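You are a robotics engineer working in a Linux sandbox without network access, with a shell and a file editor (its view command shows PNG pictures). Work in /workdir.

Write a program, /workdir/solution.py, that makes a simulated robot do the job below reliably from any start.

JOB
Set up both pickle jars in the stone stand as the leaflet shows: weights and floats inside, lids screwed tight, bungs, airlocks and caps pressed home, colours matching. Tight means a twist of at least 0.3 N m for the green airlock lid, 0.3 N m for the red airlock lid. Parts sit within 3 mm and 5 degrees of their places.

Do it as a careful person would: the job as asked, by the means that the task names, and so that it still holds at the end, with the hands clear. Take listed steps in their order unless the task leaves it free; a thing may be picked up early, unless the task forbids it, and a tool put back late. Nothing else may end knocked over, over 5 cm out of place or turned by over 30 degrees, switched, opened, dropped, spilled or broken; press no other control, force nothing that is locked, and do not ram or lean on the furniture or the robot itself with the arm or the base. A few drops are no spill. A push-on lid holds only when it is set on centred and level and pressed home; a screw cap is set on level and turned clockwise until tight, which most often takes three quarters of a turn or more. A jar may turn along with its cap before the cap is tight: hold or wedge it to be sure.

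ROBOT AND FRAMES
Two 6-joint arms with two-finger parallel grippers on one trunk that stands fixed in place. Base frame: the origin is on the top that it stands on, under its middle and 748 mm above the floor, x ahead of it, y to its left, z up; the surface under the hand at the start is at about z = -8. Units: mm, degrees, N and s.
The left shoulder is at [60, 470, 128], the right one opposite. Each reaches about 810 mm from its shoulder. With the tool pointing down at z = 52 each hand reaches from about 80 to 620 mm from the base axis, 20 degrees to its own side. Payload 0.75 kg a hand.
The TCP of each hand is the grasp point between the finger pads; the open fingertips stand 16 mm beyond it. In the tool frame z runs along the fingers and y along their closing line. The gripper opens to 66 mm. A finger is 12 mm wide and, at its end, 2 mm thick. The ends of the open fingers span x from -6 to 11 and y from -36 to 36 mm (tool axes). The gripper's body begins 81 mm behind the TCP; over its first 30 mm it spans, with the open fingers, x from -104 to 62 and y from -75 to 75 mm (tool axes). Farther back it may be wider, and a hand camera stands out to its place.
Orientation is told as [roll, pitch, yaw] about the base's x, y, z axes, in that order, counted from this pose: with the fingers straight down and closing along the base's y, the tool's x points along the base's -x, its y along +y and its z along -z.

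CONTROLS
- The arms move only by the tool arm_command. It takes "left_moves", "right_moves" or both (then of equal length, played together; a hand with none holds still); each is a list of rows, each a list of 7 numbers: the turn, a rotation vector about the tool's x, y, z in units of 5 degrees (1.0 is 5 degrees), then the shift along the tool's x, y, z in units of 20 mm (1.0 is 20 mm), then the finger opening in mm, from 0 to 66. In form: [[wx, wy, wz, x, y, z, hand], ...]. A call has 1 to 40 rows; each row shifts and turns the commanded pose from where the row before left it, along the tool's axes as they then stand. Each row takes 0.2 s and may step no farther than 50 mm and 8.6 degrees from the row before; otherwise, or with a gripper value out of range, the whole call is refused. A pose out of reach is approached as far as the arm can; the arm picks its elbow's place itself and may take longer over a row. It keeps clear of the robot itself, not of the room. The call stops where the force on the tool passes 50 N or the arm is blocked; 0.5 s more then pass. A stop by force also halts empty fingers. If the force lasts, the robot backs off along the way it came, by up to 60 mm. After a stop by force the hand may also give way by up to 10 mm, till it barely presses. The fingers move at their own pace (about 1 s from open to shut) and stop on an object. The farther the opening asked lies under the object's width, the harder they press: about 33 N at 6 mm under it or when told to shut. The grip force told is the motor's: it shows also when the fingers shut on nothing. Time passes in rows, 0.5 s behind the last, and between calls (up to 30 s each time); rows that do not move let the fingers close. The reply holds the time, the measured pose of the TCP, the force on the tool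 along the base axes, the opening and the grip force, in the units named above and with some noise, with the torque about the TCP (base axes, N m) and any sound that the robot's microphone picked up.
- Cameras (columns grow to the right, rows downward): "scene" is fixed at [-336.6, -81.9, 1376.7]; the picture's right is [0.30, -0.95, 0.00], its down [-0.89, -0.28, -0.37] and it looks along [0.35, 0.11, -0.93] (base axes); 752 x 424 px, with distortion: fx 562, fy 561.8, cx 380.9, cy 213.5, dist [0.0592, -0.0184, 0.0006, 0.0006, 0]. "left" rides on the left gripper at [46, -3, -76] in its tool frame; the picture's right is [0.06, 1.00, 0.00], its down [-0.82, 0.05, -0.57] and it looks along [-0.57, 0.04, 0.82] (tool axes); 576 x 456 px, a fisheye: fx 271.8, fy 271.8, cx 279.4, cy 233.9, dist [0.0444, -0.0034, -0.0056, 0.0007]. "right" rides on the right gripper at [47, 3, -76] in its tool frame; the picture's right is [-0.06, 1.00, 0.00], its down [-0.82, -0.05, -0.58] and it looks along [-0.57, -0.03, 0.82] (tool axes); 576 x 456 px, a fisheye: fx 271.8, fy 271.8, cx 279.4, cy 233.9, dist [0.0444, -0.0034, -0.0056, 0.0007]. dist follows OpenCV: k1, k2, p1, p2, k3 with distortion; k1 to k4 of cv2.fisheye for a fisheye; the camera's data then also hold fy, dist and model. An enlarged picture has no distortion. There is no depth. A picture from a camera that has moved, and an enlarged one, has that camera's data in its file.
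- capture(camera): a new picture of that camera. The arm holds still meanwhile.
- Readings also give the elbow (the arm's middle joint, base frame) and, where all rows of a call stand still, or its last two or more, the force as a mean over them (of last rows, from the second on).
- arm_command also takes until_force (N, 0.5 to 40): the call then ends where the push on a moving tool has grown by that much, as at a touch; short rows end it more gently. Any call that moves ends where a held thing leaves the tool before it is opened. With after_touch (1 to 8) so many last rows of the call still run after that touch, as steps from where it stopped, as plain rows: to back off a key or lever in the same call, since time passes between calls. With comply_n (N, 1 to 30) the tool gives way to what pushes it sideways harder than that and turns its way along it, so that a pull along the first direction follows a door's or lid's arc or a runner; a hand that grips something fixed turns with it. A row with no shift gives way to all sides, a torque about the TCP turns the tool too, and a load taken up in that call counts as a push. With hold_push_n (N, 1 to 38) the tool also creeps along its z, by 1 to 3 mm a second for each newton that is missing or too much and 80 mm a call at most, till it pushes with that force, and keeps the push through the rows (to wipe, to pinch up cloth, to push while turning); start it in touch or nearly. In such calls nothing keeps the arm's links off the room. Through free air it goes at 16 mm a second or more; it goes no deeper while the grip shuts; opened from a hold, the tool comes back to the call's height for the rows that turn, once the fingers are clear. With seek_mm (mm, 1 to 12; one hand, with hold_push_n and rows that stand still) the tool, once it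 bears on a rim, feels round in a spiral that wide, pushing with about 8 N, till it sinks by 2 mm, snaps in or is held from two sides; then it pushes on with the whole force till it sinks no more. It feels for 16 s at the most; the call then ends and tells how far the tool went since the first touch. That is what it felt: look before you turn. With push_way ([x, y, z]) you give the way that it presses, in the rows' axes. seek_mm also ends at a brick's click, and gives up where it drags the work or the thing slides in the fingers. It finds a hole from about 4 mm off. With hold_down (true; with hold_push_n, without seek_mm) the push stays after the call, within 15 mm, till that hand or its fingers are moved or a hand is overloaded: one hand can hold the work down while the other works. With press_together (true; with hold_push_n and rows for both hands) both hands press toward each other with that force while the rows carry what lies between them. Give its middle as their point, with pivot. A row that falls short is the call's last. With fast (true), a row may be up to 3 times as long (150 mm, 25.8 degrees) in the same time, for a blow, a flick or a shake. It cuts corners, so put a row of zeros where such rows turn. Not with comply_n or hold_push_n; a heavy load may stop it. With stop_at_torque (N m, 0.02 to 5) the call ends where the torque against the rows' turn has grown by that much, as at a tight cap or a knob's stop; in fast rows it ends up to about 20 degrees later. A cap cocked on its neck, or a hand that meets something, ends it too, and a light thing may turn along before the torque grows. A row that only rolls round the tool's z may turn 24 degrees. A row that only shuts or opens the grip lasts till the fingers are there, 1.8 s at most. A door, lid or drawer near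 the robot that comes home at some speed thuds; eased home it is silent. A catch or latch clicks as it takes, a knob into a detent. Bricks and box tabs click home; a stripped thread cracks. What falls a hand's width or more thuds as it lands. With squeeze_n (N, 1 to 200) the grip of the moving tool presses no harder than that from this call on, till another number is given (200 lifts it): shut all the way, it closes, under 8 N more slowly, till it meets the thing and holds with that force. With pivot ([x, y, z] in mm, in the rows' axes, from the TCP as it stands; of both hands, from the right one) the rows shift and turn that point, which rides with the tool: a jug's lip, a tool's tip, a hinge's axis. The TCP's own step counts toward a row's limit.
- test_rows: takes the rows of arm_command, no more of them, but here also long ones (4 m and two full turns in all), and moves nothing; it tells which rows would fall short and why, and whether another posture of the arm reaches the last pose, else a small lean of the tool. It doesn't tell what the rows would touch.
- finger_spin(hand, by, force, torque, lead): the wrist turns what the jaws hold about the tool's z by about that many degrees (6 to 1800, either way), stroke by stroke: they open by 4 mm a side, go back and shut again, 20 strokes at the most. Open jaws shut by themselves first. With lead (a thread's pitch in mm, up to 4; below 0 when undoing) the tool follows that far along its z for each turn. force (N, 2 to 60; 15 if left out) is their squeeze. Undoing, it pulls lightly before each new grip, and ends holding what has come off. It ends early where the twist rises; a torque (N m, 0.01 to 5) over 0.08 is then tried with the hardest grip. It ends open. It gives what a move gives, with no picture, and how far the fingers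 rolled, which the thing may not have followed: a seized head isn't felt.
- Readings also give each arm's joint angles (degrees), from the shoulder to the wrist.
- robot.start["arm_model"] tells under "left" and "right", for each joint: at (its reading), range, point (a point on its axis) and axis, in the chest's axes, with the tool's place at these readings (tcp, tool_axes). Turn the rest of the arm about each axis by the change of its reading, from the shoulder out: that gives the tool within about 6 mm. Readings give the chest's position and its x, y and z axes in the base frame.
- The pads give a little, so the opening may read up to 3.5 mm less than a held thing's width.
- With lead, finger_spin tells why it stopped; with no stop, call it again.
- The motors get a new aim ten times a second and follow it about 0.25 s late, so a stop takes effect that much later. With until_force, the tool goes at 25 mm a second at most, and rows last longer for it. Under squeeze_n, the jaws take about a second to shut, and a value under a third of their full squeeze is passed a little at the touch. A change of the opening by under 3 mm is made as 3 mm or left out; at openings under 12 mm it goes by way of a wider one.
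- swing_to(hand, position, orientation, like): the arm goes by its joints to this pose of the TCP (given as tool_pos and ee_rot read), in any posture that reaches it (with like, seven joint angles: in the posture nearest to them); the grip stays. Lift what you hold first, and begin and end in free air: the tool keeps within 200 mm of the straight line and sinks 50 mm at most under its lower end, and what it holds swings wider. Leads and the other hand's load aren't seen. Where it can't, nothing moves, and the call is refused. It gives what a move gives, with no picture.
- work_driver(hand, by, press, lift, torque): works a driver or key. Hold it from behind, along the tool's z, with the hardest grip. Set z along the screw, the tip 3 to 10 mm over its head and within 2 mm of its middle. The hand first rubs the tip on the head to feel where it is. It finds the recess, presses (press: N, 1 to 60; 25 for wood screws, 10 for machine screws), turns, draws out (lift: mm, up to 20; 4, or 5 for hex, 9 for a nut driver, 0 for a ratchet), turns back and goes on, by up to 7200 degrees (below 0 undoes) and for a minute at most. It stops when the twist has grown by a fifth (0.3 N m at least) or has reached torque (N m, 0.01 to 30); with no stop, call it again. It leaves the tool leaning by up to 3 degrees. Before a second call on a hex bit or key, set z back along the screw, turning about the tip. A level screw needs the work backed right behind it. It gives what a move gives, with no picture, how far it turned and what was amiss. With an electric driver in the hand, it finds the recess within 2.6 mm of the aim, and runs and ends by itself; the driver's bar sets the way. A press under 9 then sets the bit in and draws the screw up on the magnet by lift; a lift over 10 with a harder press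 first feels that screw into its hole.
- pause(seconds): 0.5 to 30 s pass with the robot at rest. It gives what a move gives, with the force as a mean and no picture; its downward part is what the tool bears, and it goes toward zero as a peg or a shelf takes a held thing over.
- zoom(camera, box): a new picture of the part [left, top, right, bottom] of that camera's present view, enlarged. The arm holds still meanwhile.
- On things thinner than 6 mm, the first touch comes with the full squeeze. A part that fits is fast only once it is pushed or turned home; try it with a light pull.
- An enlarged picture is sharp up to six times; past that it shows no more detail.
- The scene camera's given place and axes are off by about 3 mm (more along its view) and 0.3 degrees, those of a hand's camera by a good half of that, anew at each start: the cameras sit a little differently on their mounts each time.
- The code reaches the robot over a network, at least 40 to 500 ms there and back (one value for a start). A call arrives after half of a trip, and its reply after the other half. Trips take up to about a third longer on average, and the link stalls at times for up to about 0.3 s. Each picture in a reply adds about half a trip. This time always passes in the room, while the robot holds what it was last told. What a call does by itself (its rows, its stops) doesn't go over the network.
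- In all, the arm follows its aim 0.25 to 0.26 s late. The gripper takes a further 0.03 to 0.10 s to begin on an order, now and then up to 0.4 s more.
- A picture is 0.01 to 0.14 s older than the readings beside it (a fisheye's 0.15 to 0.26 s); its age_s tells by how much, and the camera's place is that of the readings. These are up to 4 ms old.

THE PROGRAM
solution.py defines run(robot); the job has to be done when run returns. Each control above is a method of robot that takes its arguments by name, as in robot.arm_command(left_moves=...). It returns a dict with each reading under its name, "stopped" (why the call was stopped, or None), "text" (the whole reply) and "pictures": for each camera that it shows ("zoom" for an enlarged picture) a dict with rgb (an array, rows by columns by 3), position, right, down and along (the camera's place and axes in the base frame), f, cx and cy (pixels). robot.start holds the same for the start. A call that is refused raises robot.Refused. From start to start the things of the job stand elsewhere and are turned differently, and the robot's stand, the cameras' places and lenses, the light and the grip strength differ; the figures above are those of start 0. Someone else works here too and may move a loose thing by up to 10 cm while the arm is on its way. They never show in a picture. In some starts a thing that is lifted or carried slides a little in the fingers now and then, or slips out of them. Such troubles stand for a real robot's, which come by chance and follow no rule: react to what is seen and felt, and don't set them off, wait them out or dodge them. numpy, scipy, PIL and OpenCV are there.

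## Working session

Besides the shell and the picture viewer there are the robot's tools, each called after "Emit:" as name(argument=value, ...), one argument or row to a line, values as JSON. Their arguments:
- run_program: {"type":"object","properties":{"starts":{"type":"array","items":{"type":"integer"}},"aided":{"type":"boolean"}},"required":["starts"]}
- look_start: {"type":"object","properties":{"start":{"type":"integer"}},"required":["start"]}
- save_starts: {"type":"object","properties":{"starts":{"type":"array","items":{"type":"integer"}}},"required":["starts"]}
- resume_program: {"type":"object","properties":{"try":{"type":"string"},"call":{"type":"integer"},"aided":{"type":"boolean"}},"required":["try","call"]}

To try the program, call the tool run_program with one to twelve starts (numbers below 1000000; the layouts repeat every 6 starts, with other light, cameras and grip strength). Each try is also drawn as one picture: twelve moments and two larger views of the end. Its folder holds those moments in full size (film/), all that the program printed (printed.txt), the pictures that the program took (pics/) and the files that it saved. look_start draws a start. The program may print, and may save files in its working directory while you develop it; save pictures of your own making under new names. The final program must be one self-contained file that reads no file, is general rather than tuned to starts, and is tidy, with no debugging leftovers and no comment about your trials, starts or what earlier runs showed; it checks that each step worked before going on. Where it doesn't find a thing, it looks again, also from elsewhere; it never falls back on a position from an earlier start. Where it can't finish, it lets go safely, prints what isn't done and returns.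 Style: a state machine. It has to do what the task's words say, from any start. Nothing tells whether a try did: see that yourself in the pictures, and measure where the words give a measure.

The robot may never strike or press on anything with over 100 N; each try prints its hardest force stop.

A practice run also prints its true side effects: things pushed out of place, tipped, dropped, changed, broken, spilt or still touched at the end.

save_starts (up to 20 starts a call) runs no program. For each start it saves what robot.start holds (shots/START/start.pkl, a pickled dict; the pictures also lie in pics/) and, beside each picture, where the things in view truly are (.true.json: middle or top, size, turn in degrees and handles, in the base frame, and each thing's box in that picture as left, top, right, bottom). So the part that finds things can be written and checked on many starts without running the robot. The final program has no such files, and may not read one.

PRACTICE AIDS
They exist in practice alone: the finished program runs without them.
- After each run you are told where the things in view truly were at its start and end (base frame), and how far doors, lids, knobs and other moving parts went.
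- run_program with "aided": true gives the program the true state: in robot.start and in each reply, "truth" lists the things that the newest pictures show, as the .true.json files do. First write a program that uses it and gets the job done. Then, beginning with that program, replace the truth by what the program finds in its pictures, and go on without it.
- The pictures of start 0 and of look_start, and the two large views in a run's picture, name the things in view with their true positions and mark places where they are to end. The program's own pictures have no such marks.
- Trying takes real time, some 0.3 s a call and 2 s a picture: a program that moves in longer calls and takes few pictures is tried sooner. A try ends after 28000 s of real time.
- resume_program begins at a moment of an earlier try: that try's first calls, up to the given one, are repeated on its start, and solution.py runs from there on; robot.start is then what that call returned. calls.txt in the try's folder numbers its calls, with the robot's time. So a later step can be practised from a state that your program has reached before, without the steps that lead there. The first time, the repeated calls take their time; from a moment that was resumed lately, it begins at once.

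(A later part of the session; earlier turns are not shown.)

```bash
cd /workdir && cat src/f_job.py
```

```text
# ---------------------------------------------------------------------------- the job

# rest: the foot's height over the board as laid out; hold: the TCP's height over the foot;
# width and squeeze: of the grip; onto: what the part sits on; mouth and seat: the foot's height
# over that one's foot where it enters and when it is home; short: how far above home it comes
# to lie, or is let go, before it is screwed or pressed or drops.
Handling = collections.namedtuple('Handling', 'rest hold width squeeze onto mouth seat short')
STEPS = {
    'jar': Handling(0, 92, 58, FULL_SQUEEZE, 'stand', STAND_HEIGHT, POCKET_FLOOR, 0),
    'weight': Handling(0, 30, 13, 25, 'jar', 132, 104, 0),
    'lid': Handling(0, 19.5, 58, FULL_SQUEEZE, 'jar', 132, 119, 6),
    'bung': Handling(1.3, 26.5, 25, 7, 'lid', 22, 15, 1.2),
    'airlock': Handling(2, 66, 33, 20, 'bung', 19, 1.6, 1.2),
    'float': Handling(0, 41.5, 22, 12, 'airlock', 73, 33, 17),
    'cap': Handling(0, 18.5, 39, 20, 'airlock', 73, 64.3, 1.2),
}
# Push fits: the opening of the fingertips that press on the part, and the height they press at.
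TAMPING = {'bung': (16, 19), 'airlock': (0, 64), 'cap': (16, 12)}
# Places of the left hand from where it looks for things; the right hand's are mirrored.
LOOKOUTS = [(170, 50, 260), (215, 165, 275), (130, 245, 275), (30, 200, 250), (250, 280, 250),
            (50, 290, 220), (130, 150, 250), (150, 260, 190), (250, 90, 270)]
PADS = np.array([2, 0, 12])  # where a part's axis passes between the pads
# Twists on a lid in N m, as read: with the wrist's own friction.
BINDING, SEALING, TIGHT, HARDEST_TWIST = 0.14, 0.22, 0.35, 0.7
THREAD_PITCH, FREE_THREAD = 4, 490  # mm a turn; degrees that a lid runs before its seal drags
HARDEST_PUSH, JAR_LOAD, TRIES = 40, 7, 6


class Setback(Exception):
    """A step did not work out."""


class Lost(Setback):
    """The part has to be looked for."""


class Kit:
    """One jar with its parts, and the arm that sets it up."""

    def __init__(self, arm, stand):
        self.arm, self.route, self.stand = arm, Route(arm), stand
        self.parts = {kind: arm.world.new(kind) for kind in STEPS}
        self.lookouts, self.done = np.array(LOOKOUTS) * (1, arm.outward, 1), []

    def paint(self, colour):
        for part in self.parts.values():
            part.colour = colour

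    def base_of(self, part):
        return self.parts.get(STEPS[part.kind].onto, self.stand)

    def socket(self, part, x):
        """The foot of what the part sits on, on the part's axis."""
        pose = self.base_of(part).at(x)
        side = np.sign(pose[1, 0]) * self.arm.outward * (part.kind == 'jar')
        return pose @ frame((side * POCKET_PITCH, 0, 0))

    def travel(self, goal):
        self.arm.restate_aim()
        if self.arm.go(self.route.way_to(goal)):
            raise Setback('the hand was stopped on its way')

    def go_over(self, x, y, z):
        self.travel(pointing_down((x, y, z), -90 * self.arm.outward))

    def park(self):
        self.go_over(170, 330 * self.arm.outward, max(self.arm.pose[2, 3], 200))


class Job:
    """The state machine: each state does one step and returns the state that comes next."""

    def __init__(self, robot):
        self.robot, self.world = robot, World()
        self.stand = self.world.new('stand')
        self.kits = [Kit(Arm(robot, side, self.world), self.stand) for side in ('left', 'right')]
        self.plan = [(kit, kind) for kind in STEPS for kit in self.kits]
        self.kit = self.arm = self.part = self.how = None
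        self.source = None  # the hand's pose where it took the part
        self.grasp = 0.0, 0.0  # the hand's yaw on the part, and its lean
        self.spin = 0.0  # the part's yaw on its base
        self.turned = self.twist = 0.0  # how far and how hard the lid has been turned
        self.setbacks, self.lost = 0, False

    def run(self):
        state = self.survey
        while state is not None:
            state = self.advance(state)

    def advance(self, state):
        try:
            return state()
        except (Setback, self.robot.Refused) as trouble:
            print(f'{self.part or "survey"}: {trouble}')
            self.setbacks, self.lost = self.setbacks + 1, isinstance(trouble, Lost)
            if self.setbacks > TRIES + 1 or self.part is None:
                return self.report
            return self.recover if self.setbacks < TRIES else self.give_up

    # ------------------------------------------------------------------------ looking

    def look(self, *things, points=None):
        """Takes a close picture of these things. Returns for each whether it is there."""
        if points is None:
            points = np.vstack([thing.corners(10) for thing in things])
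        view = self.arm.picture(None if self.part.holder and self.part.kind == 'jar' else points)
        seen = [self.world.observe(view, thing, self.slack(thing)) for thing in things]
        for other in self.world.landmarks(view):
            if other not in things:
                self.world.observe(view, other)
        return seen

    def slack(self, thing):
        """How far the thing may have moved by itself since it was seen last."""
        if thing is self.stand:
            return variances(4, 0, 0, 4)
        if thing.holder:
            return variances(4, 4, 5, 5)
        if thing is self.part and not thing.base:
            return variances(4, 3, 1.5, 4)
        return None if thing.base else variances(3, 1, 2 * (thing.kind == 'airlock'), 6)

    def look_round(self, kit, lookouts, wanted, doubt=0.3):
        """Goes from lookout to lookout until each wanted thing has been seen from two of them."""
        sure = set()
        for x, y, z in lookouts:
            kit.go_over(x, y, z)
            view = kit.arm.picture(np.array(list(itertools.product((x - 140, x + 140),
                                                                   (y - 140, y + 140), (0, 60)))))
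            seen = {thing: self.world.observe(view, thing, self.slack(thing) if thing in wanted else None)
                    for thing in self.world.landmarks(view)}
            sure.update(filter(seen.get, seen))
            for thing in wanted:
                if not thing.known or (seen.get(thing) is False and thing not in sure):
                    thing.anchor = None
                    self.find(kit, view, thing, (x, y), doubt)
            if sure.issuperset(wanted):
                return

    def find(self, kit, view, thing, middle, doubt):
        """Searches one picture. The lid tells the colour of its kit."""
        if thing is self.stand:
            self.world.find(view, thing, middle, 200, 0)
        elif thing.colour:
            self.world.find(view, thing, middle, 200, BOARD + STEPS[thing.kind].rest, doubt)
        elif thing.kind == 'lid':
            for colour in ('green', 'red', None):
                kit.paint(colour)
                if colour and self.world.find(view, thing, middle, 200, BOARD, doubt):
                    break

    def find_stand(self, kit):
        """An empty hand looks for the stand anew; what is set up in it has gone along with it."""
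        old = self.stand.pose
        self.stand.anchor = None
        self.look_round(kit, sorted(kit.lookouts, key=lambda at: abs(at[1]))[:4], [self.stand])
        if not self.stand.known:
            self.stand.define(lambda x: old, variances(4, 2, 0.3, 3))
        kit.park()

    # ------------------------------------------------------------------------ the part at hand

    def socket(self):
        return self.kit.socket(self.part, self.world.belief.x)

    def fitting(self, height, turn=0.0):
        """The hand's pose that holds the part on its axis, with its foot at this height."""
        return self.socket() @ upright((0, 0, height), self.spin + turn) @ inverse(self.part.pose)

    def gripping(self, turn, lean):
        """The hand's pose that grips the part, turned from its yaw and leaning about the closing line."""
        pads = carry(self.part.pose, (0, 0, self.how.hold - PADS[2]))
        return (pointing_down(pads, yaw_of(self.part.pose) + turn)
                @ frame(turn=(0, lean * DEG, 0)) @ frame(-PADS))

    def in_socket(self):
        return inverse(self.socket()) @ self.part.place

    def height(self):
        return self.in_socket()[2, 3]

    def is_in(self):
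        """Whether the part has gone into, or over, what it sits on."""
        across, height = np.linalg.norm(self.in_socket()[:2, 3]), self.height()
        return across < 5 and -8 < height - self.how.seat < self.how.short + 3

    def sits_right(self):
        off = self.in_socket()[:3, 3] - (0, 0, self.how.seat)
        return np.linalg.norm(off[:2]) < 3 and abs(off[2]) < 3 and tilt_of(self.in_socket()) < 5

    def is_fast(self):
        if self.part.kind == 'lid':
            return self.twist > TIGHT
        return self.part.kind not in TAMPING or 'snap' in self.arm.heard

    def overlap(self):
        """How far the fingertips reach down past the part's top."""
        return self.part.shape.height - self.how.hold + 16

    def turns(self):
        """The yaws at which the part can be taken and set down: a jar is square."""
        return range(0, 360, 90 if self.part.kind == 'jar' else 10)

    def holds(self):
        give = 12 if self.part.kind == 'bung' else 4.5
        return self.arm.grip == 0 and -give < self.arm.opening - self.how.width < 3

    def check_hold(self):
        if not self.holds():
            raise Setback('it is not between the fingers')

    def rise(self, height):
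        self.arm.go(lifted(self.arm.pose, height), 70)

    def take_hold(self):
        """Shuts the fingers on the part, which from then on is known in the tool's frame."""
        arm, part = self.arm, self.part
        arm.set_grip(0, squeeze_n=self.how.squeeze)
        self.check_hold()

        def in_hand(x):
            pose = inverse(arm.linkage.tool(arm.joints, x)) @ part.at(x)
            pose[1, 3] -= carry(pose, (0, 0, self.how.hold - 8))[1]
            return pose

        part.define(in_hand, variances(0.7, 0.7, 1, 1.5), arm)
        arm.load = JAR_LOAD * (part.kind == 'jar')

    def let_go(self, fall=0.0):
        arm, part = self.arm, self.part
        part.define(lambda x: lifted(arm.linkage.tool(arm.joints, x) @ part.at(x), -fall),
                    variances(1.2, 1.5, 0.7, 2))
        arm.load = 0
        arm.set_grip(min(OPEN, self.how.width + (8 if part.kind == 'weight' else 12)))

    def seat(self, height):
        """From now on the part sits on its base's axis, and moves with the base."""
        base = self.kit.base_of(self.part)
        pose = inverse(base.pose) @ self.socket() @ frame((0, 0, height))
        play = variances(1, 0.3, 0.3, 1.5) if self.part.kind == 'jar' else variances(0.3, 0.4, 0.4, 0)
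        self.part.define(lambda x: pose, play, base=base)

    def push_until_snap(self, pose_at, height, lowest):
        """Pushes harder and harder, until the part is heard to snap home or something slides."""
        for push in range(10, HARDEST_PUSH + 15, 5):
            if 'snap' in self.arm.heard or self.arm.force[2] > HARDEST_PUSH or height() < lowest:
                break
            if self.arm.go(pose_at(height()), 25, push=push, rest=2):
                break
        hardest = self.arm.force[2]
        self.arm.go(pose_at(height()), 25, push=3)
        return hardest

    # ------------------------------------------------------------------------ states

    def survey(self):
        for kit in self.kits:
            self.world.calibrate_mount(kit.arm.wide_view)
        for kit in sorted(self.kits, key=lambda kit: -abs(kit.arm.pose[1, 3])):
            kit.arm.go(pointing_down((250, 400 * kit.arm.outward, 280), 0))
        for kit in self.kits:
            wanted = [kit.parts[kind] for kind in ('lid', 'cap', 'bung', 'weight', 'float', 'airlock', 'jar')]
            self.look_round(kit, kit.lookouts, [self.stand, *wanted])
            kit.park()
        return self.next_part if self.stand.known else self.report

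    def next_part(self):
        if self.kit is not None:
            self.kit.park()
        if not self.plan:
            return self.report
        self.kit, kind = self.plan.pop(0)
        self.arm, self.part, self.how = self.kit.arm, self.kit.parts[kind], STEPS[kind]
        self.setbacks = self.turned = self.twist = 0
        for thing in self.world.things:
            if thing.base in (None, self.stand):
                thing.loosen(variances(0.5, 0, 0, 0.3))
        return self.approach if self.part.known else self.search

    def search(self):
        """Looks for the part: first over where it was last, then from all the lookouts."""
        lookouts = list(self.kit.lookouts)
        if self.part.known:
            x, y = self.part.place[:2, 3]
            lookouts.sort(key=lambda lookout: np.hypot(lookout[0] - x, lookout[1] - y))
        self.part.anchor = self.part.holder = self.part.base = None
        self.arm.grip, self.arm.load = OPEN, 0
        self.look_round(self.kit, lookouts, [self.part], doubt=6)
        if not self.part.known:
            raise Lost('it is not to be seen standing upright')
        return self.approach

    def approach(self):
        """Brings the open fingers over the part, and makes sure twice that it is still there."""
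        arm, part = self.arm, self.part
        arm.grip = min(OPEN, self.how.width + (12 if part.kind == 'weight' else 20))
        part.loosen(variances(1, 0.3, 1 * (part.kind == 'airlock'), 3))
        grasps = itertools.product(self.turns(), [0] if part.kind == 'jar' else (0, -8, 8, -15, 15))
        self.grasp = self.choose({grasp: self.gripping(*grasp) for grasp in grasps},
                                 [part, self.stand, *self.kit.done] if self.is_in() else [part])
        self.kit.travel(lifted(self.gripping(*self.grasp), self.overlap() + 50))
        for gap in (10, None):
            if not self.look(part)[0]:
                raise Lost('it is not where it was')
            if gap:
                arm.go(lifted(self.gripping(*self.grasp), self.overlap() + gap), 100)
        return self.check if self.sits_right() and self.is_fast() else self.pick

    def choose(self, poses, ignored):
        choice = self.kit.route.best(list(poses.values()), ignored)
        if choice is None:
            raise Setback('the hand cannot get there')
        return list(poses)[choice]

    def pick(self):
        arm = self.arm
        self.source = self.gripping(*self.grasp)
        arm.line_up(lifted(self.source, self.overlap() + 8), PADS, 1.3, 5)
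        if arm.go(lifted(self.source, 3), 50) or arm.offset(self.source, PADS)[2] < -9:
            raise Setback('the fingers met something')
        arm.line_up(self.source, PADS, 1, 1.3)
        self.take_hold()
        if self.is_in():
            return self.fasten
        self.rise(35)
        self.check_hold()
        return self.bring

    def bring(self):
        """Carries the part over its place, and looks at both from aside and from right above."""
        kit, part, how = self.kit, self.part, self.how
        self.spin = 0
        if part.kind == 'lid':
            self.spin = self.stroke()[0] - yaw_of(self.fitting(0))
        else:
            self.spin = self.choose({turn: self.fitting(how.seat, turn) for turn in self.turns()},
                                    [self.stand, *kit.done])
        kit.travel(self.fitting(how.mouth + 30) @ frame((-max(25, 1.5 * part.shape.radius * (part.kind != 'jar')), 0, 0)))
        self.check_hold()
        if part.kind != 'jar':
            self.look(self.stand)
        from_aside = self.look_at_mouth()[0]
        self.arm.go(self.fitting(how.mouth + 13), 70)
        from_above = self.look_at_mouth()[0]
        if from_above or (from_above is None and from_aside):
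            return self.insert
        kit.park()
        self.find_stand(*(other for other in self.kits if other is not kit))
        raise Setback('its place was not where it had been')

    def look_at_mouth(self):
        base = self.kit.base_of(self.part)
        mouth = carry(self.socket(), loop(circle(min(base.shape.radius, 36) + 6, 8), self.how.mouth))
        return self.look(base, self.part, points=np.vstack([mouth, self.part.corners(4)]))

    def insert(self):
        """Lowers the part in small steps, and pushes a little where it stops too early."""
        arm, how = self.arm, self.how
        goal, push = how.seat + how.short, 0
        self.check_hold()
        arm.line_up(self.fitting(how.mouth + 4), self.part.pose[:3, 3], rise=2)
        arm.heard = ''
        while self.height() > goal + 0.7 and push <= (3 if self.is_in() else 9):
            before = self.height()
            step = 6 if before > how.mouth - 4 else 11
            arm.go(self.fitting(max(before - step, goal - 1)), 25, push=push)
            push = push + 3 if before - self.height() < 1 else min(push, 3)
        self.check_hold()
        self.look_at_mouth()
        if not self.is_in():
            raise Setback('it did not go in')
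        return self.fasten

    def fasten(self):
        if self.part.kind == 'lid':
            return self.screw
        return self.press if self.part.kind in TAMPING else self.release

    def stroke(self):
        """The hand's yaws between which it can turn the lid clockwise."""
        yaws = np.arange(-130, 131, 5)
        spot = carry(self.socket(), (0, 0, self.how.seat + self.how.hold))
        ignored = [self.stand, self.part, *self.kit.done]
        tight = yaws[[self.kit.route.room(pointing_down(spot, yaw), ignored) < 8 for yaw in yaws]]
        return min([*tight[tight > 30], 135]) - 5, max([*tight[tight < -30], -135]) + 5

    def turn(self, angle, push, **options):
        """Turns the lid clockwise along its thread. Returns why the arm stopped early, or None."""
        before, self.spin = yaw_of(self.arm.pose), yaw_of(self.in_socket())
        stopped = self.arm.go([self.fitting(self.height() - THREAD_PITCH * a / 360, -a)
                               for a in np.linspace(0, angle, int(abs(angle) / 15) + 2)[1:]],
                              200, push=push, rest=2, **options)
        self.turned += before - yaw_of(self.arm.pose)
        self.check_hold()
        return stopped

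    def screw(self):
        """Turns the lid, stroke by stroke, down the part of its thread where it runs freely."""
        arm, (first, last) = self.arm, self.stroke()
        while (left := FREE_THREAD - self.turned) > 5:
            if yaw_of(arm.pose) < last + 10 or tilt_of(arm.pose) > 4:
                self.regrip(min(first, last + left + 110))
            if self.turn(min(yaw_of(arm.pose) - last, left), 3, stop_at_torque=SEALING):
                break
        return self.tighten

    def tighten(self):
        """Turns on in ever smaller steps as the twist grows. The push keeps the stand from turning."""
        arm, (first, last), twists = self.arm, self.stroke(), np.zeros(3)
        while not self.at_its_stop(twists) and self.turned < 900:
            recent, before = twists[-2:].max(), yaw_of(arm.pose)
            if recent > BINDING and before > last:
                arm.roll(1.5 if recent > SEALING else 4)
                self.turned += before - yaw_of(arm.pose)
            elif len(twists) > 4 and self.turned < FREE_THREAD - 30:
                return self.screw
            else:
                if before < last + 45:
                    self.regrip(min(first, last + 120))
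                self.turn(10 if max(recent, self.twist) < BINDING else 2, min(13 + 4 * self.setbacks, 21))
            twists = np.r_[twists, arm.torque[2]]
        arm.go(arm.pose, push=0)
        self.twist = twists[-2:].mean()
        if self.twist < BINDING:
            self.turned = 0
        if not self.is_fast():
            raise Setback('it does not get tight')
        return self.release

    @staticmethod
    def at_its_stop(twists):
        """Whether the twist has leapt up, or the seal has been squeezed for all of its way."""
        leapt = twists[-1] > np.clip(twists[-4:-1].mean() + 0.14, TIGHT + 0.12, HARDEST_TWIST)
        return leapt or np.sum(twists > SEALING) > 18

    def regrip(self, yaw):
        arm, how = self.arm, self.how
        arm.go(arm.pose, push=0)
        self.seat(how.seat + max(how.short - THREAD_PITCH * self.turned / 360, 0))
        poses = [self.gripping(a - yaw_of(self.part.pose), 0) for a in np.linspace(yaw_of(arm.pose), yaw, 12)]
        arm.set_grip(OPEN)
        arm.restate_aim()
        arm.go(poses, 210)
        arm.line_up(poses[-1], PADS, 1.2, 1.5)
        self.take_hold()

    def press(self):
        self.arm.set_grip(0, squeeze_n=FULL_SQUEEZE)
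        self.push_until_snap(self.fitting, self.height, self.how.seat - 3)
        return self.release

    def release(self):
        if self.part.kind in ('weight', 'float'):
            self.arm.line_up(self.fitting(self.height()), self.part.pose[:3, 3], 1, 3)
        self.let_go(self.height() - self.how.seat)
        if self.part.kind == 'lid':
            self.slip_off()
        self.rise(self.overlap() + 25)
        return self.check

    def slip_off(self):
        """A fingertip can stay caught in the lid's ribs: frees it in ways that the jar withstands."""
        pose = self.arm.pose @ frame(turn=(0, 0, 12 * DEG))
        self.arm.go(lifted(pose, -5), 40)
        self.arm.go(lifted(pose, 12), 12)

    def check(self):
        stand_seen, seen = self.look(self.stand)[0], self.look(self.part)[0]
        if not (seen and self.sits_right()):
            self.arm.go(lifted(self.arm.pose, 15) @ frame((-25, 0, 0)), 70)
            stand_seen, seen = self.look(self.stand)[0] or stand_seen, self.look(self.part)[0] or seen
        if not seen:
            raise Lost('it is not to be seen in its place')
        if not self.sits_right():
            if not stand_seen:
                self.find_stand(self.kit)
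            raise Setback('it does not sit right')
        if not self.is_fast():
            return self.tamp if self.part.kind in TAMPING else self.approach
        self.seat(self.how.seat)
        self.kit.done.append(self.part)
        return self.next_part

    def tamp(self):
        """Presses the part home from above with the fingertips."""
        arm, tip = self.arm, np.array([3.5, 0, 16])
        opening, top = TAMPING[self.part.kind]
        touch = pointing_down(carry(self.part.pose, (0, 0, top)), yaw_of(arm.pose)) @ frame(-tip)
        arm.set_grip(opening, squeeze_n=FULL_SQUEEZE)
        arm.go(lifted(touch, self.part.shape.height - top + 6), 50)
        arm.line_up(lifted(touch, 4), tip, 1.4, 2)
        arm.go(lifted(touch, -1), 25, push=0)
        self.push_until_snap(functools.partial(lifted, touch), lambda: -arm.offset(touch, tip)[2], -6)
        self.rise(40)
        arm.set_grip(min(OPEN, self.how.width + 12))
        if 'snap' not in arm.heard:
            raise Setback('it did not snap home')
        return self.check

    def recover(self):
        """Goes on from wherever the part is now."""
        if self.part.holder and self.holds() and not self.is_in():
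            self.rise(np.clip(self.how.mouth + 15 - self.height(), 5, 40))
            return self.bring
        if self.part.holder and np.linalg.norm(self.in_socket()[:2, 3]) < 8:
            return self.release
        self.arm.set_grip(min(OPEN, self.how.width + 12))
        self.rise(np.clip(260 - self.arm.pose[2, 3], 0, 40))
        return self.search if self.part.holder or self.lost or not self.part.known else self.approach

    def give_up(self):
        self.plan = [(kit, kind) for kit, kind in self.plan if kit is not self.kit]
        if self.part.holder:
            if self.holds() and not self.is_in():
                self.kit.travel(lifted(self.source, 30))
                self.arm.go(self.source, 40)
            self.let_go()
        self.rise(self.overlap() + 25)
        return self.next_part

    def report(self):
        left = [str(part) for kit in self.kits for part in kit.parts.values() if part not in kit.done]
        print('Not done: ' + ', '.join(left) if left else 'Both jars are set up.')


def run(robot):
    Job(robot).run()
```

```bash
cd /workdir && cat src/a_head.py src/b_vision.py
```

```text
"""Sets up two pickle jars in the stone stand, as the leaflet shows.

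The arms' readings are off by millimetres and degrees, so all aiming is done with the hand
cameras. The known edges of every part are fitted to each picture, and one Kalman filter
turns these fits into the places of the parts and the errors of both arms. A state machine
then takes each part through find, pick, carry, fit and check, in the leaflet's order.

Units are mm, degrees (radians inside the filter), N and s. Poses are 4 x 4 matrices.
"""
import collections
import functools
import itertools
import re

import cv2
import numpy as np
from scipy.spatial import ConvexHull
from scipy.spatial.transform import Rotation

DEG = np.pi / 180


# ---------------------------------------------------------------------------- poses

def frame(position=(0, 0, 0), turn=(0, 0, 0)):
    """The pose with this position and rotation vector."""
    pose = np.eye(4)
    pose[:3, :3] = cv2.Rodrigues(np.asarray(turn, float))[0]
    pose[:3, 3] = position
    return pose


def nudge(twist):
    """The pose for a shift (first three numbers) and a turn (last three)."""
    return frame(twist[:3], twist[3:])


def inverse(pose):
    out = np.eye(4)
    out[:3, :3] = pose[:3, :3].T
    out[:3, 3] = -pose[:3, 3] @ pose[:3, :3]
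    return out


def between(a, b):
    """The twist, in a's axes, that nudges pose a to pose b."""
    step = inverse(a) @ b
    return np.r_[step[:3, 3], Rotation.from_matrix(step[:3, :3]).as_rotvec()]


def carry(pose, points):
    return np.asarray(points, float) @ pose[:3, :3].T + pose[:3, 3]


def upright(position, yaw=0.0):
    return frame(position, (0, 0, yaw * DEG))


DOWN = frame(turn=(0, np.pi, 0))


def pointing_down(position, yaw):
    return upright(position, yaw) @ DOWN


def yaw_of(pose):
    return np.arctan2(-pose[0, 1], pose[1, 1]) / DEG


def tilt_of(pose):
    return np.arccos(min(abs(pose[2, 2]), 1)) / DEG


def lifted(pose, height):
    return frame((0, 0, height)) @ pose


def wrap(angle, period=360):
    return (angle + period / 2) % period - period / 2


def unit(vectors):
    return vectors / (np.linalg.norm(vectors, axis=-1, keepdims=True) + 1e-12)


def slopes(pose_of, x, indices):
    """How pose_of(x) moves, as a twist in its own axes, with each of these entries of x."""
    back = inverse(pose_of(x))
    out = np.zeros((6, len(x)))
    for i in indices:
        moved = x.copy()
        moved[i] += 1e-5
        step = back @ pose_of(moved)
        out[:, i] = np.r_[step[:3, 3], step[2, 1], step[0, 2], step[1, 0]] / 1e-5
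    return out


# ---------------------------------------------------------------------------- pictures

class View:
    """One picture of a hand camera, with its lens and the arm's joint angles."""

    def __init__(self, picture, arm, joints):
        self.arm, self.joints = arm, joints
        self.focal = np.array([picture['f'], picture.get('fy', picture['f'])])
        self.centre = np.array([picture['cx'], picture['cy']])
        self.fisheye = picture['dist'] if picture.get('model') == 'fisheye' else None
        self.size = np.array(picture['rgb'].shape[1::-1])
        self.rgb = cv2.GaussianBlur(np.float32(picture['rgb'] / arm.cast), (0, 0), 0.8)
        self._tensors = {}

    def balance(self, grey):
        """Takes the cast that a grey thing shows out of this and all later pictures of the camera."""
        self.rgb /= grey / grey.mean()
        self.arm.cast *= grey / grey.mean()

    def project(self, points):
        """Pixels of points given in the camera's frame."""
        across, depth = points[..., :2], points[..., 2:]
        if self.fisheye is None:
            return across / np.maximum(depth, 1e-3) * self.focal + self.centre
        radius = np.linalg.norm(across, axis=-1, keepdims=True) + 1e-9
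        angle = np.minimum(np.arctan2(radius, depth), 1.3)
        bent = angle * np.polyval([*self.fisheye[::-1], 1], angle ** 2)
        return across * bent / radius * self.focal + self.centre

    def flow(self, pose, points):
        """Pixel motion (n x 2 x 6) of a thing's points for a twist of the thing."""
        here = self.project(carry(pose, points))
        shift = np.stack([self.project(carry(pose, points + 0.01 * axis)) - here
                          for axis in np.eye(3)], -1) / 0.01
        return np.concatenate([shift, np.cross(points[:, None], shift)], -1)

    def shows(self, pixels, margin=4):
        inside = np.all((pixels > margin) & (pixels < self.size - 1 - margin), axis=-1)
        if self.fisheye is not None:
            inside &= np.linalg.norm(pixels - self.centre, axis=-1) < 1.03 * self.focal[0]
        return inside

    def sample(self, pixels):
        """Colours at a two-dimensional array of pixels."""
        return cv2.remap(self.rgb, pixels.astype(np.float32), None, cv2.INTER_CUBIC,
                         borderMode=cv2.BORDER_REPLICATE)

    def nearest(self, image, pixels):
        index = np.clip(np.rint(pixels), 0, self.size - 1).astype(np.int32)
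        return image[index[..., 1], index[..., 0]]

    def edgeness(self, pixels, normals, faint, blur=1):
        """From 0 to 1: how clearly an edge with this normal runs through each pixel."""
        if blur not in self._tensors:
            image = cv2.GaussianBlur(self.rgb, (0, 0), 0.7 * blur)
            gx, gy = (cv2.Sobel(image, -1, *order, scale=blur ** 0.5 / 8)
                      for order in ((1, 0), (0, 1)))
            self._tensors[blur] = np.dstack([(a * b).sum(2)
                                             for a, b in ((gx, gx), (gx, gy), (gy, gy))])
        xx, xy, yy = np.moveaxis(self.nearest(self._tensors[blur], pixels), -1, 0)
        nx, ny = np.moveaxis(normals.astype(np.float32), -1, 0)
        across = xx * nx * nx + 2 * xy * nx * ny + yy * ny * ny
        excess = np.maximum(np.sqrt(abs(across)) - 2 * np.sqrt(abs(xx + yy - across)), 0)
        return excess / (excess + faint)

    def edge_offsets(self, pixels, normals, reach, faint):
        """Distance along each normal to the likeliest edge, and that edge's weight."""
        steps = np.arange(-reach - 1, reach + 1.01, 0.5)
        line = pixels[:, None] + steps[:, None] * normals[:, None]
        side = (normals[:, ::-1] * (1, -1))[:, None]
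        profile = sum(self.sample(line + k * side) for k in (-2, 0, 2)) / 3
        slope = np.linalg.norm(profile[:, 2:] - profile[:, :-2], axis=2)
        before, here, after = slope[:, :-2], slope[:, 1:-1], slope[:, 2:]
        merit = np.sqrt(here) * np.exp(-(steps[2:-2] / reach) ** 2)
        merit[(here < before) | (here <= after)] = 0
        best = np.arange(len(pixels)), merit.argmax(1)
        bend = np.minimum(before[best] - 2 * here[best] + after[best], -1e-6)
        offsets = steps[2:-2][best[1]] + np.clip((before - after)[best] / bend / 4, -0.5, 0.5)
        clarity = self.edgeness(pixels + offsets[:, None] * normals, normals, faint)
        return offsets, clarity * (merit[best] > 0)


def tint(rgb):
    """Logarithms of red and of blue over green."""
    logs = np.log(np.maximum(rgb, 0) + 8)
    return logs[..., 0] - logs[..., 1], logs[..., 2] - logs[..., 1]


def has_colour(rgb, colour):
    red, blue = tint(rgb)
    if colour == 'green':
        return (red < -0.17) & (blue < -0.2)
    if colour == 'red':
        return (red > 0.4) & (blue > -0.45)
    if colour == 'tomato':
        return (red < 0.15) & (blue < -0.36)
    if colour == 'pepper':
        return red > 0.28
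    return (abs(red) < 0.22) & (blue > -0.27) & (rgb[..., 1] > 50)


def likeness(rgb, colour):
    """From 0 to 1 for each pixel. Pickles behind glass are told from the wood around them."""
    like = has_colour(rgb, colour).astype(np.float32)
    if colour in ('tomato', 'pepper'):
        red, blue = tint(rgb)
        wood = np.median(np.r_[red[(blue < -0.15) & (rgb[..., 1] > 50)], 0.2])
        like *= np.clip((red - wood) / (0.6 if colour == 'pepper' else -0.25), 0, 1)
    return like


# ---------------------------------------------------------------------------- shapes

def circle(radius, count=96):
    angles = np.arange(count) * 2 * np.pi / count
    return radius * np.c_[np.cos(angles), np.sin(angles)]


def rounded_square(half, corner):
    arc = circle(corner, 40)
    return arc + (half - corner) * np.sign(arc + 1e-6 * arc[:, ::-1] * (-1, 1))


def loop(outline, height):
    points = np.c_[outline, np.full(len(outline), height)]
    return np.vstack([points, points[:1]])


def rectangle(middle, half_x, half_y, height):
    """Four lines that stop short of the corners."""
    corners = loop(np.array([(1, 1), (-1, 1), (-1, -1), (1, -1)]) * (half_x, half_y)
                   + (middle, 0), height)
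    return [np.array([a + 4 * unit(b - a), b - 4 * unit(b - a)])
            for a, b in zip(corners, corners[1:])]


class Shape:
    """What a thing looks like, about the middle of its foot.

    lines: sharp edges; walls: (outline, low, high), seen by their silhouettes;
    tubes: (inner radius, outer radius, low, high) and hull: what hides other things;
    face: points that show its colour; faint: the contrast to expect of its edges;
    least: the share of its edges that has to be in sight.
    """

    def __init__(self, lines, walls=(), tubes=(), hull=None, face=(), faint=3.0, least=0.2):
        self.lines, self.walls, self.tubes = lines, walls, tubes
        self.planes = None if hull is None else ConvexHull(hull).equations
        self.face, self.faint, self.least = np.array(face, float), faint, least
        corners = np.vstack(lines)
        self.height = corners[:, 2].max()
        self.radius = np.linalg.norm(corners[:, :2], axis=1).max()

    def edges(self, eye, spacing):
        """Points on the edges as seen from eye, their directions and their lines' numbers."""
        lines = list(self.lines)
        for outline, low, high in self.walls:
            rays = outline - eye[:2]
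            if np.linalg.norm(eye[:2]) > 1.1 * np.linalg.norm(outline, axis=1).max():
                bearing = (rays @ (eye[1], -eye[0])) / (rays @ -eye[:2])
                lines += [np.array([(*outline[k], low + 1), (*outline[k], high - 1)])
                          for k in (bearing.argmin(), bearing.argmax())]
        points, ways, numbers = [], [], []
        for number, line in enumerate(lines):
            along = np.r_[0, np.linalg.norm(np.diff(line, axis=0), axis=1).cumsum()]
            count = int(np.clip(along[-1] / spacing, 2, 64))
            marks = (np.arange(count) + 0.5) / count * along[-1]
            behind, ahead = (np.stack([np.interp(marks + d, along, c) for c in line.T], 1)
                             for d in (-0.3, 0.3))
            points.append((behind + ahead) / 2)
            ways.append(unit(ahead - behind))
            numbers += [number] * count
        return np.vstack(points), np.vstack(ways), np.array(numbers)

    def hides(self, points, eye, margin):
        """Whether the thing, grown by margin, lies between eye and each point."""
        rays = eye - points
        hidden = np.zeros(len(points), bool)
        for inner, outer, low, high in self.tubes:
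            ends = (np.array([[low - margin], [high + margin]]) - points[:, 2]) / (rays[:, 2] + 1e-9)
            first, last = np.clip(np.sort(ends, axis=0), 0, 1)
            closest = -(points * rays)[:, :2].sum(1) / ((rays[:, :2] ** 2).sum(1) + 1e-9)
            near, a, b = (np.linalg.norm((points + t[:, None] * rays)[:, :2], axis=1)
                          for t in (np.clip(closest, first, last), first, last))
            hidden |= (last > first) & (near < outer + margin) & (np.maximum(a, b) > inner - margin)
        if self.planes is not None:
            outside = points @ self.planes[:, :3].T + self.planes[:, 3] - margin
            rate = rays @ self.planes[:, :3].T + 1e-9
            first = np.where(rate < 0, -outside / rate, 0).max(1)
            hidden |= np.where(rate > 0, -outside / rate, 1).min(1) > np.maximum(first, 0)
        return hidden


def turned_shape(rings, tubes, face, **looks):
    """A round thing: its rings and those of its face are (radius, height)."""
    return Shape([loop(circle(r), z) for r, z in rings],
                 [(circle(outer), low, high) for _, outer, low, high in tubes if high - low > 6],
                 tubes, face=np.vstack([loop(circle(r, 10), z)[:-1] for r, z in face]), **looks)


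POCKET_PITCH, POCKET_FLOOR, STAND_HEIGHT, BOARD = 52, 12, 34, 10
JAR_BODY = rounded_square(29.1, 13.3)

SHAPES = {
    'stand': Shape(
        rectangle(0, 97.7, 45.5, STAND_HEIGHT) + rectangle(POCKET_PITCH, 30.8, 30.8, STAND_HEIGHT)
        + rectangle(-POCKET_PITCH, 30.8, 30.8, STAND_HEIGHT),
        hull=list(itertools.product((-97, 97), (-45, 45), (0, STAND_HEIGHT))),
        face=[(x, y, STAND_HEIGHT) for x in (-90, -45, 0, 45, 90) for y in (-38, 38)], least=0.1),
    'jar': Shape(
        [loop(circle(25.1), 132), loop(circle(21.9), 132), loop(JAR_BODY, 104.5), loop(JAR_BODY, 0)],
        [(JAR_BODY, 8, 104)], hull=np.vstack([loop(JAR_BODY[::3], z) for z in (0, 103.5)]),
        face=[(x, y, z) for x in (-11, 11) for y in (-11, 11) for z in (40, 65, 90)],
        faint=1.2),
    'weight': turned_shape([(19, 11.3), (5, 26)], [(0, 19, 0, 11.3), (0, 6.5, 11.3, 24.5)],
                           [(13, 11.3)], faint=2.0),
    'lid': turned_shape([(29, 18), (29, 0), (14, 22), (9.4, 22)],
                        [(9.4, 29, 0, 18), (9.4, 14, 18, 22)], [(22, 18)]),
    'bung': turned_shape([(12.5, 19), (4.75, 17.9), (12.5, 7)], [(4.75, 12.5, 7, 19)], [(9, 19)]),
    'airlock': turned_shape([(16.5, 73), (14.1, 73), (16.5, 20), (3.4, 64)],
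                            [(14.1, 16.5, 20, 73)], [(2, 64), (9, 64), (15, 73)], faint=2.0),
    'float': turned_shape([(9, 34), (11, 32), (11, 0)], [(0, 11, 0, 32)], [(5, 34)], faint=2.0),
    'cap': turned_shape([(17.5, 12), (19.5, 10), (19.5, 0)], [(0, 19.5, 0, 10)],
                        [(2, 12), (9, 12), (14, 12)]),
}

# One finger in the tool's axes; y counts outward from the plane of its tip.
FINGER_EDGES = np.array([[(8, 0, 15.8), (0, -0.1, 15.9)], [(-0.6, -0.2, 13.7), (-18.9, 4.2, -43.4)],
                         [(10, 0.8, 14.3), (17.2, 9.7, -16.4)]])
FINGER_HULL = np.array([(9.5, 0, 16), (-0.5, 0, 16), (9.5, 2, 16), (-0.5, 2, 16), (-26, 6.4, -60),
                        (18, 4, -30), (20.5, 15.9, -30), (22, 45, -55), (-24, 45, -60)])
FINGERS = {side: Shape(FINGER_EDGES * (1, side, 1), hull=FINGER_HULL * (1, side, 1))
           for side in (-1, 1)}
OPEN_JAWS = Shape([(line + (0, 33, 0)) * (1, side, 1) for side in (-1, 1) for line in FINGER_EDGES])
POST = turned_shape([(50, 80)], [(0, 50, -10, 80), (0, 32, 80, 900)], [(40, 80)])


# ---------------------------------------------------------------------------- fitting

class Fit:
    """Fits the edges of a shape to a picture.

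    pose is where the shape is expected in the camera's frame, spread the covariance of a
    twist from there, and screens are the (shape, pose) of whatever may hide it.
    """

    def __init__(self, view, shape, pose, spread, screens):
        self.view, self.shape, self.expected, self.screens = view, shape, pose, screens
        self.spread = spread + np.diag([0.1 ** 2] * 3 + [(0.15 * DEG) ** 2] * 3)
        self.twist, self.support = np.zeros(6), 0.0
        self.pixel = np.linalg.norm(pose[:3, 3]) / view.focal[0]
        self.choose_points()

    @property
    def pose(self):
        return self.expected @ nudge(self.twist)

    def in_sight(self, points):
        seen = carry(self.pose, points)
        visible = self.view.shows(self.view.project(seen))
        for shape, pose in self.screens:
            back = inverse(pose)
            visible &= ~shape.hides(carry(back, seen), back[:3, 3], 0.5 + 2 * self.pixel)
        return visible

    def choose_points(self):
        eye = inverse(self.pose)[:3, 3]
        points, ways, numbers = self.shape.edges(eye, 4 * self.pixel)
        open_to_eye = ~self.shape.hides(points, eye, -0.3)
        keep = open_to_eye & self.in_sight(points)
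        self.points, self.ways, self.numbers = points[keep], ways[keep], numbers[keep]
        self.share = keep.sum() / max(open_to_eye.sum(), 1) if keep.sum() >= 12 else 0.0

    def linearise(self):
        self.pixels = self.view.project(carry(self.pose, self.points))
        self.flow = self.view.flow(self.pose, self.points)
        self.normals = unit(np.einsum('nij,nj->ni', self.flow[..., :3], self.ways))[:, ::-1] * (1, -1)
        self.gain = np.einsum('ni,nij->nj', self.normals, self.flow)

    def scan(self):
        """Tries a grid of twists, coarse to fine, along the ways that change the picture most."""
        self.linearise()
        root = np.linalg.cholesky(self.spread)
        power, ways = np.linalg.eigh(root.T @ self.gain.T @ self.gain @ root / len(self.points))
        sigma = np.sqrt(np.maximum(power, 1e-9))
        reach, middles = 3.5 * sigma, [np.zeros(6)]
        thin = slice(None, None, len(self.points) // 120 + 1)
        flow = (self.flow[thin] @ root @ ways / sigma).astype(np.float32)
        while reach.max() > 1.5:
            step = 1.0
            while np.prod(2 * np.floor(reach / step) + 1) * len(middles) > 12000:
                step *= 1.25
            axes = [np.arange(-n, n + 1) * step for n in np.floor(reach / step)]
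            grid = np.stack(np.meshgrid(*axes), -1).reshape(-1, 6)
            grid = np.vstack([grid + middle for middle in middles])
            pixels = self.pixels[thin] + np.einsum('nij,gj->gni', flow, grid.astype(np.float32))
            score = self.view.edgeness(pixels, self.normals[thin], self.shape.faint,
                                       int(np.ceil(step / 1.6))).mean(1)
            score -= 0.004 * ((grid / sigma) ** 2).sum(1)
            middles = grid[np.argsort(-score)[:1 if step == 1 else 12]]
            reach = np.minimum(reach, step)
        self.twist = root @ ways @ (middles[0] / sigma)

    def refine(self, reach):
        """Moves the edges onto the picture's; each line may lie a little off as a whole."""
        self.linearise()
        offsets, weights = self.view.edge_offsets(self.pixels, self.normals, reach, self.shape.faint)
        design = np.c_[self.gain, self.numbers[:, None] == np.unique(self.numbers)]
        wanted = offsets + self.gain @ self.twist
        stiffness = np.eye(design.shape[1]) / (0.25 ** 2 + (0.12 / self.pixel) ** 2)
        stiffness[:6, :6] = np.linalg.inv(self.spread)
        left = offsets
        for _ in range(4):
            agreement = weights / (1 + (left / (0.4 * reach)) ** 2) ** 2
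            weighted = design.T * agreement / 0.6 ** 2
            normal = weighted @ design + stiffness
            solution = np.linalg.solve(normal, weighted @ wanted)
            left = wanted - design @ solution
        self.twist, self.remaining = solution[:6], np.linalg.inv(normal)[:6, :6]
        self.support = np.mean(np.minimum(2 * weights, 1) * (abs(left) < 0.9))
        self.surprise = np.sqrt(self.twist @ stiffness[:6, :6] @ self.twist)

    def run(self):
        """Returns the fit itself, or None where too little of the shape is in sight."""
        for stage in (self.scan, *(functools.partial(self.refine, r) for r in (3.5, 2.5, 2))):
            if self.share < self.shape.least:
                return None
            stage()
            self.choose_points()
        return self

    def face_colours(self):
        face = self.shape.face[self.in_sight(self.shape.face)]
        return self.view.nearest(self.view.rgb, self.view.project(carry(self.pose, face)))

    def colour_share(self, colour):
        colours = self.face_colours()
        return has_colour(colours, colour).mean() if len(colours) else 1.0

    def mottle(self):
        """How unevenly bright the face is."""
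        colours = self.face_colours()
        return np.log(colours.sum(1) + 24).std() if len(colours) else 0.0
```

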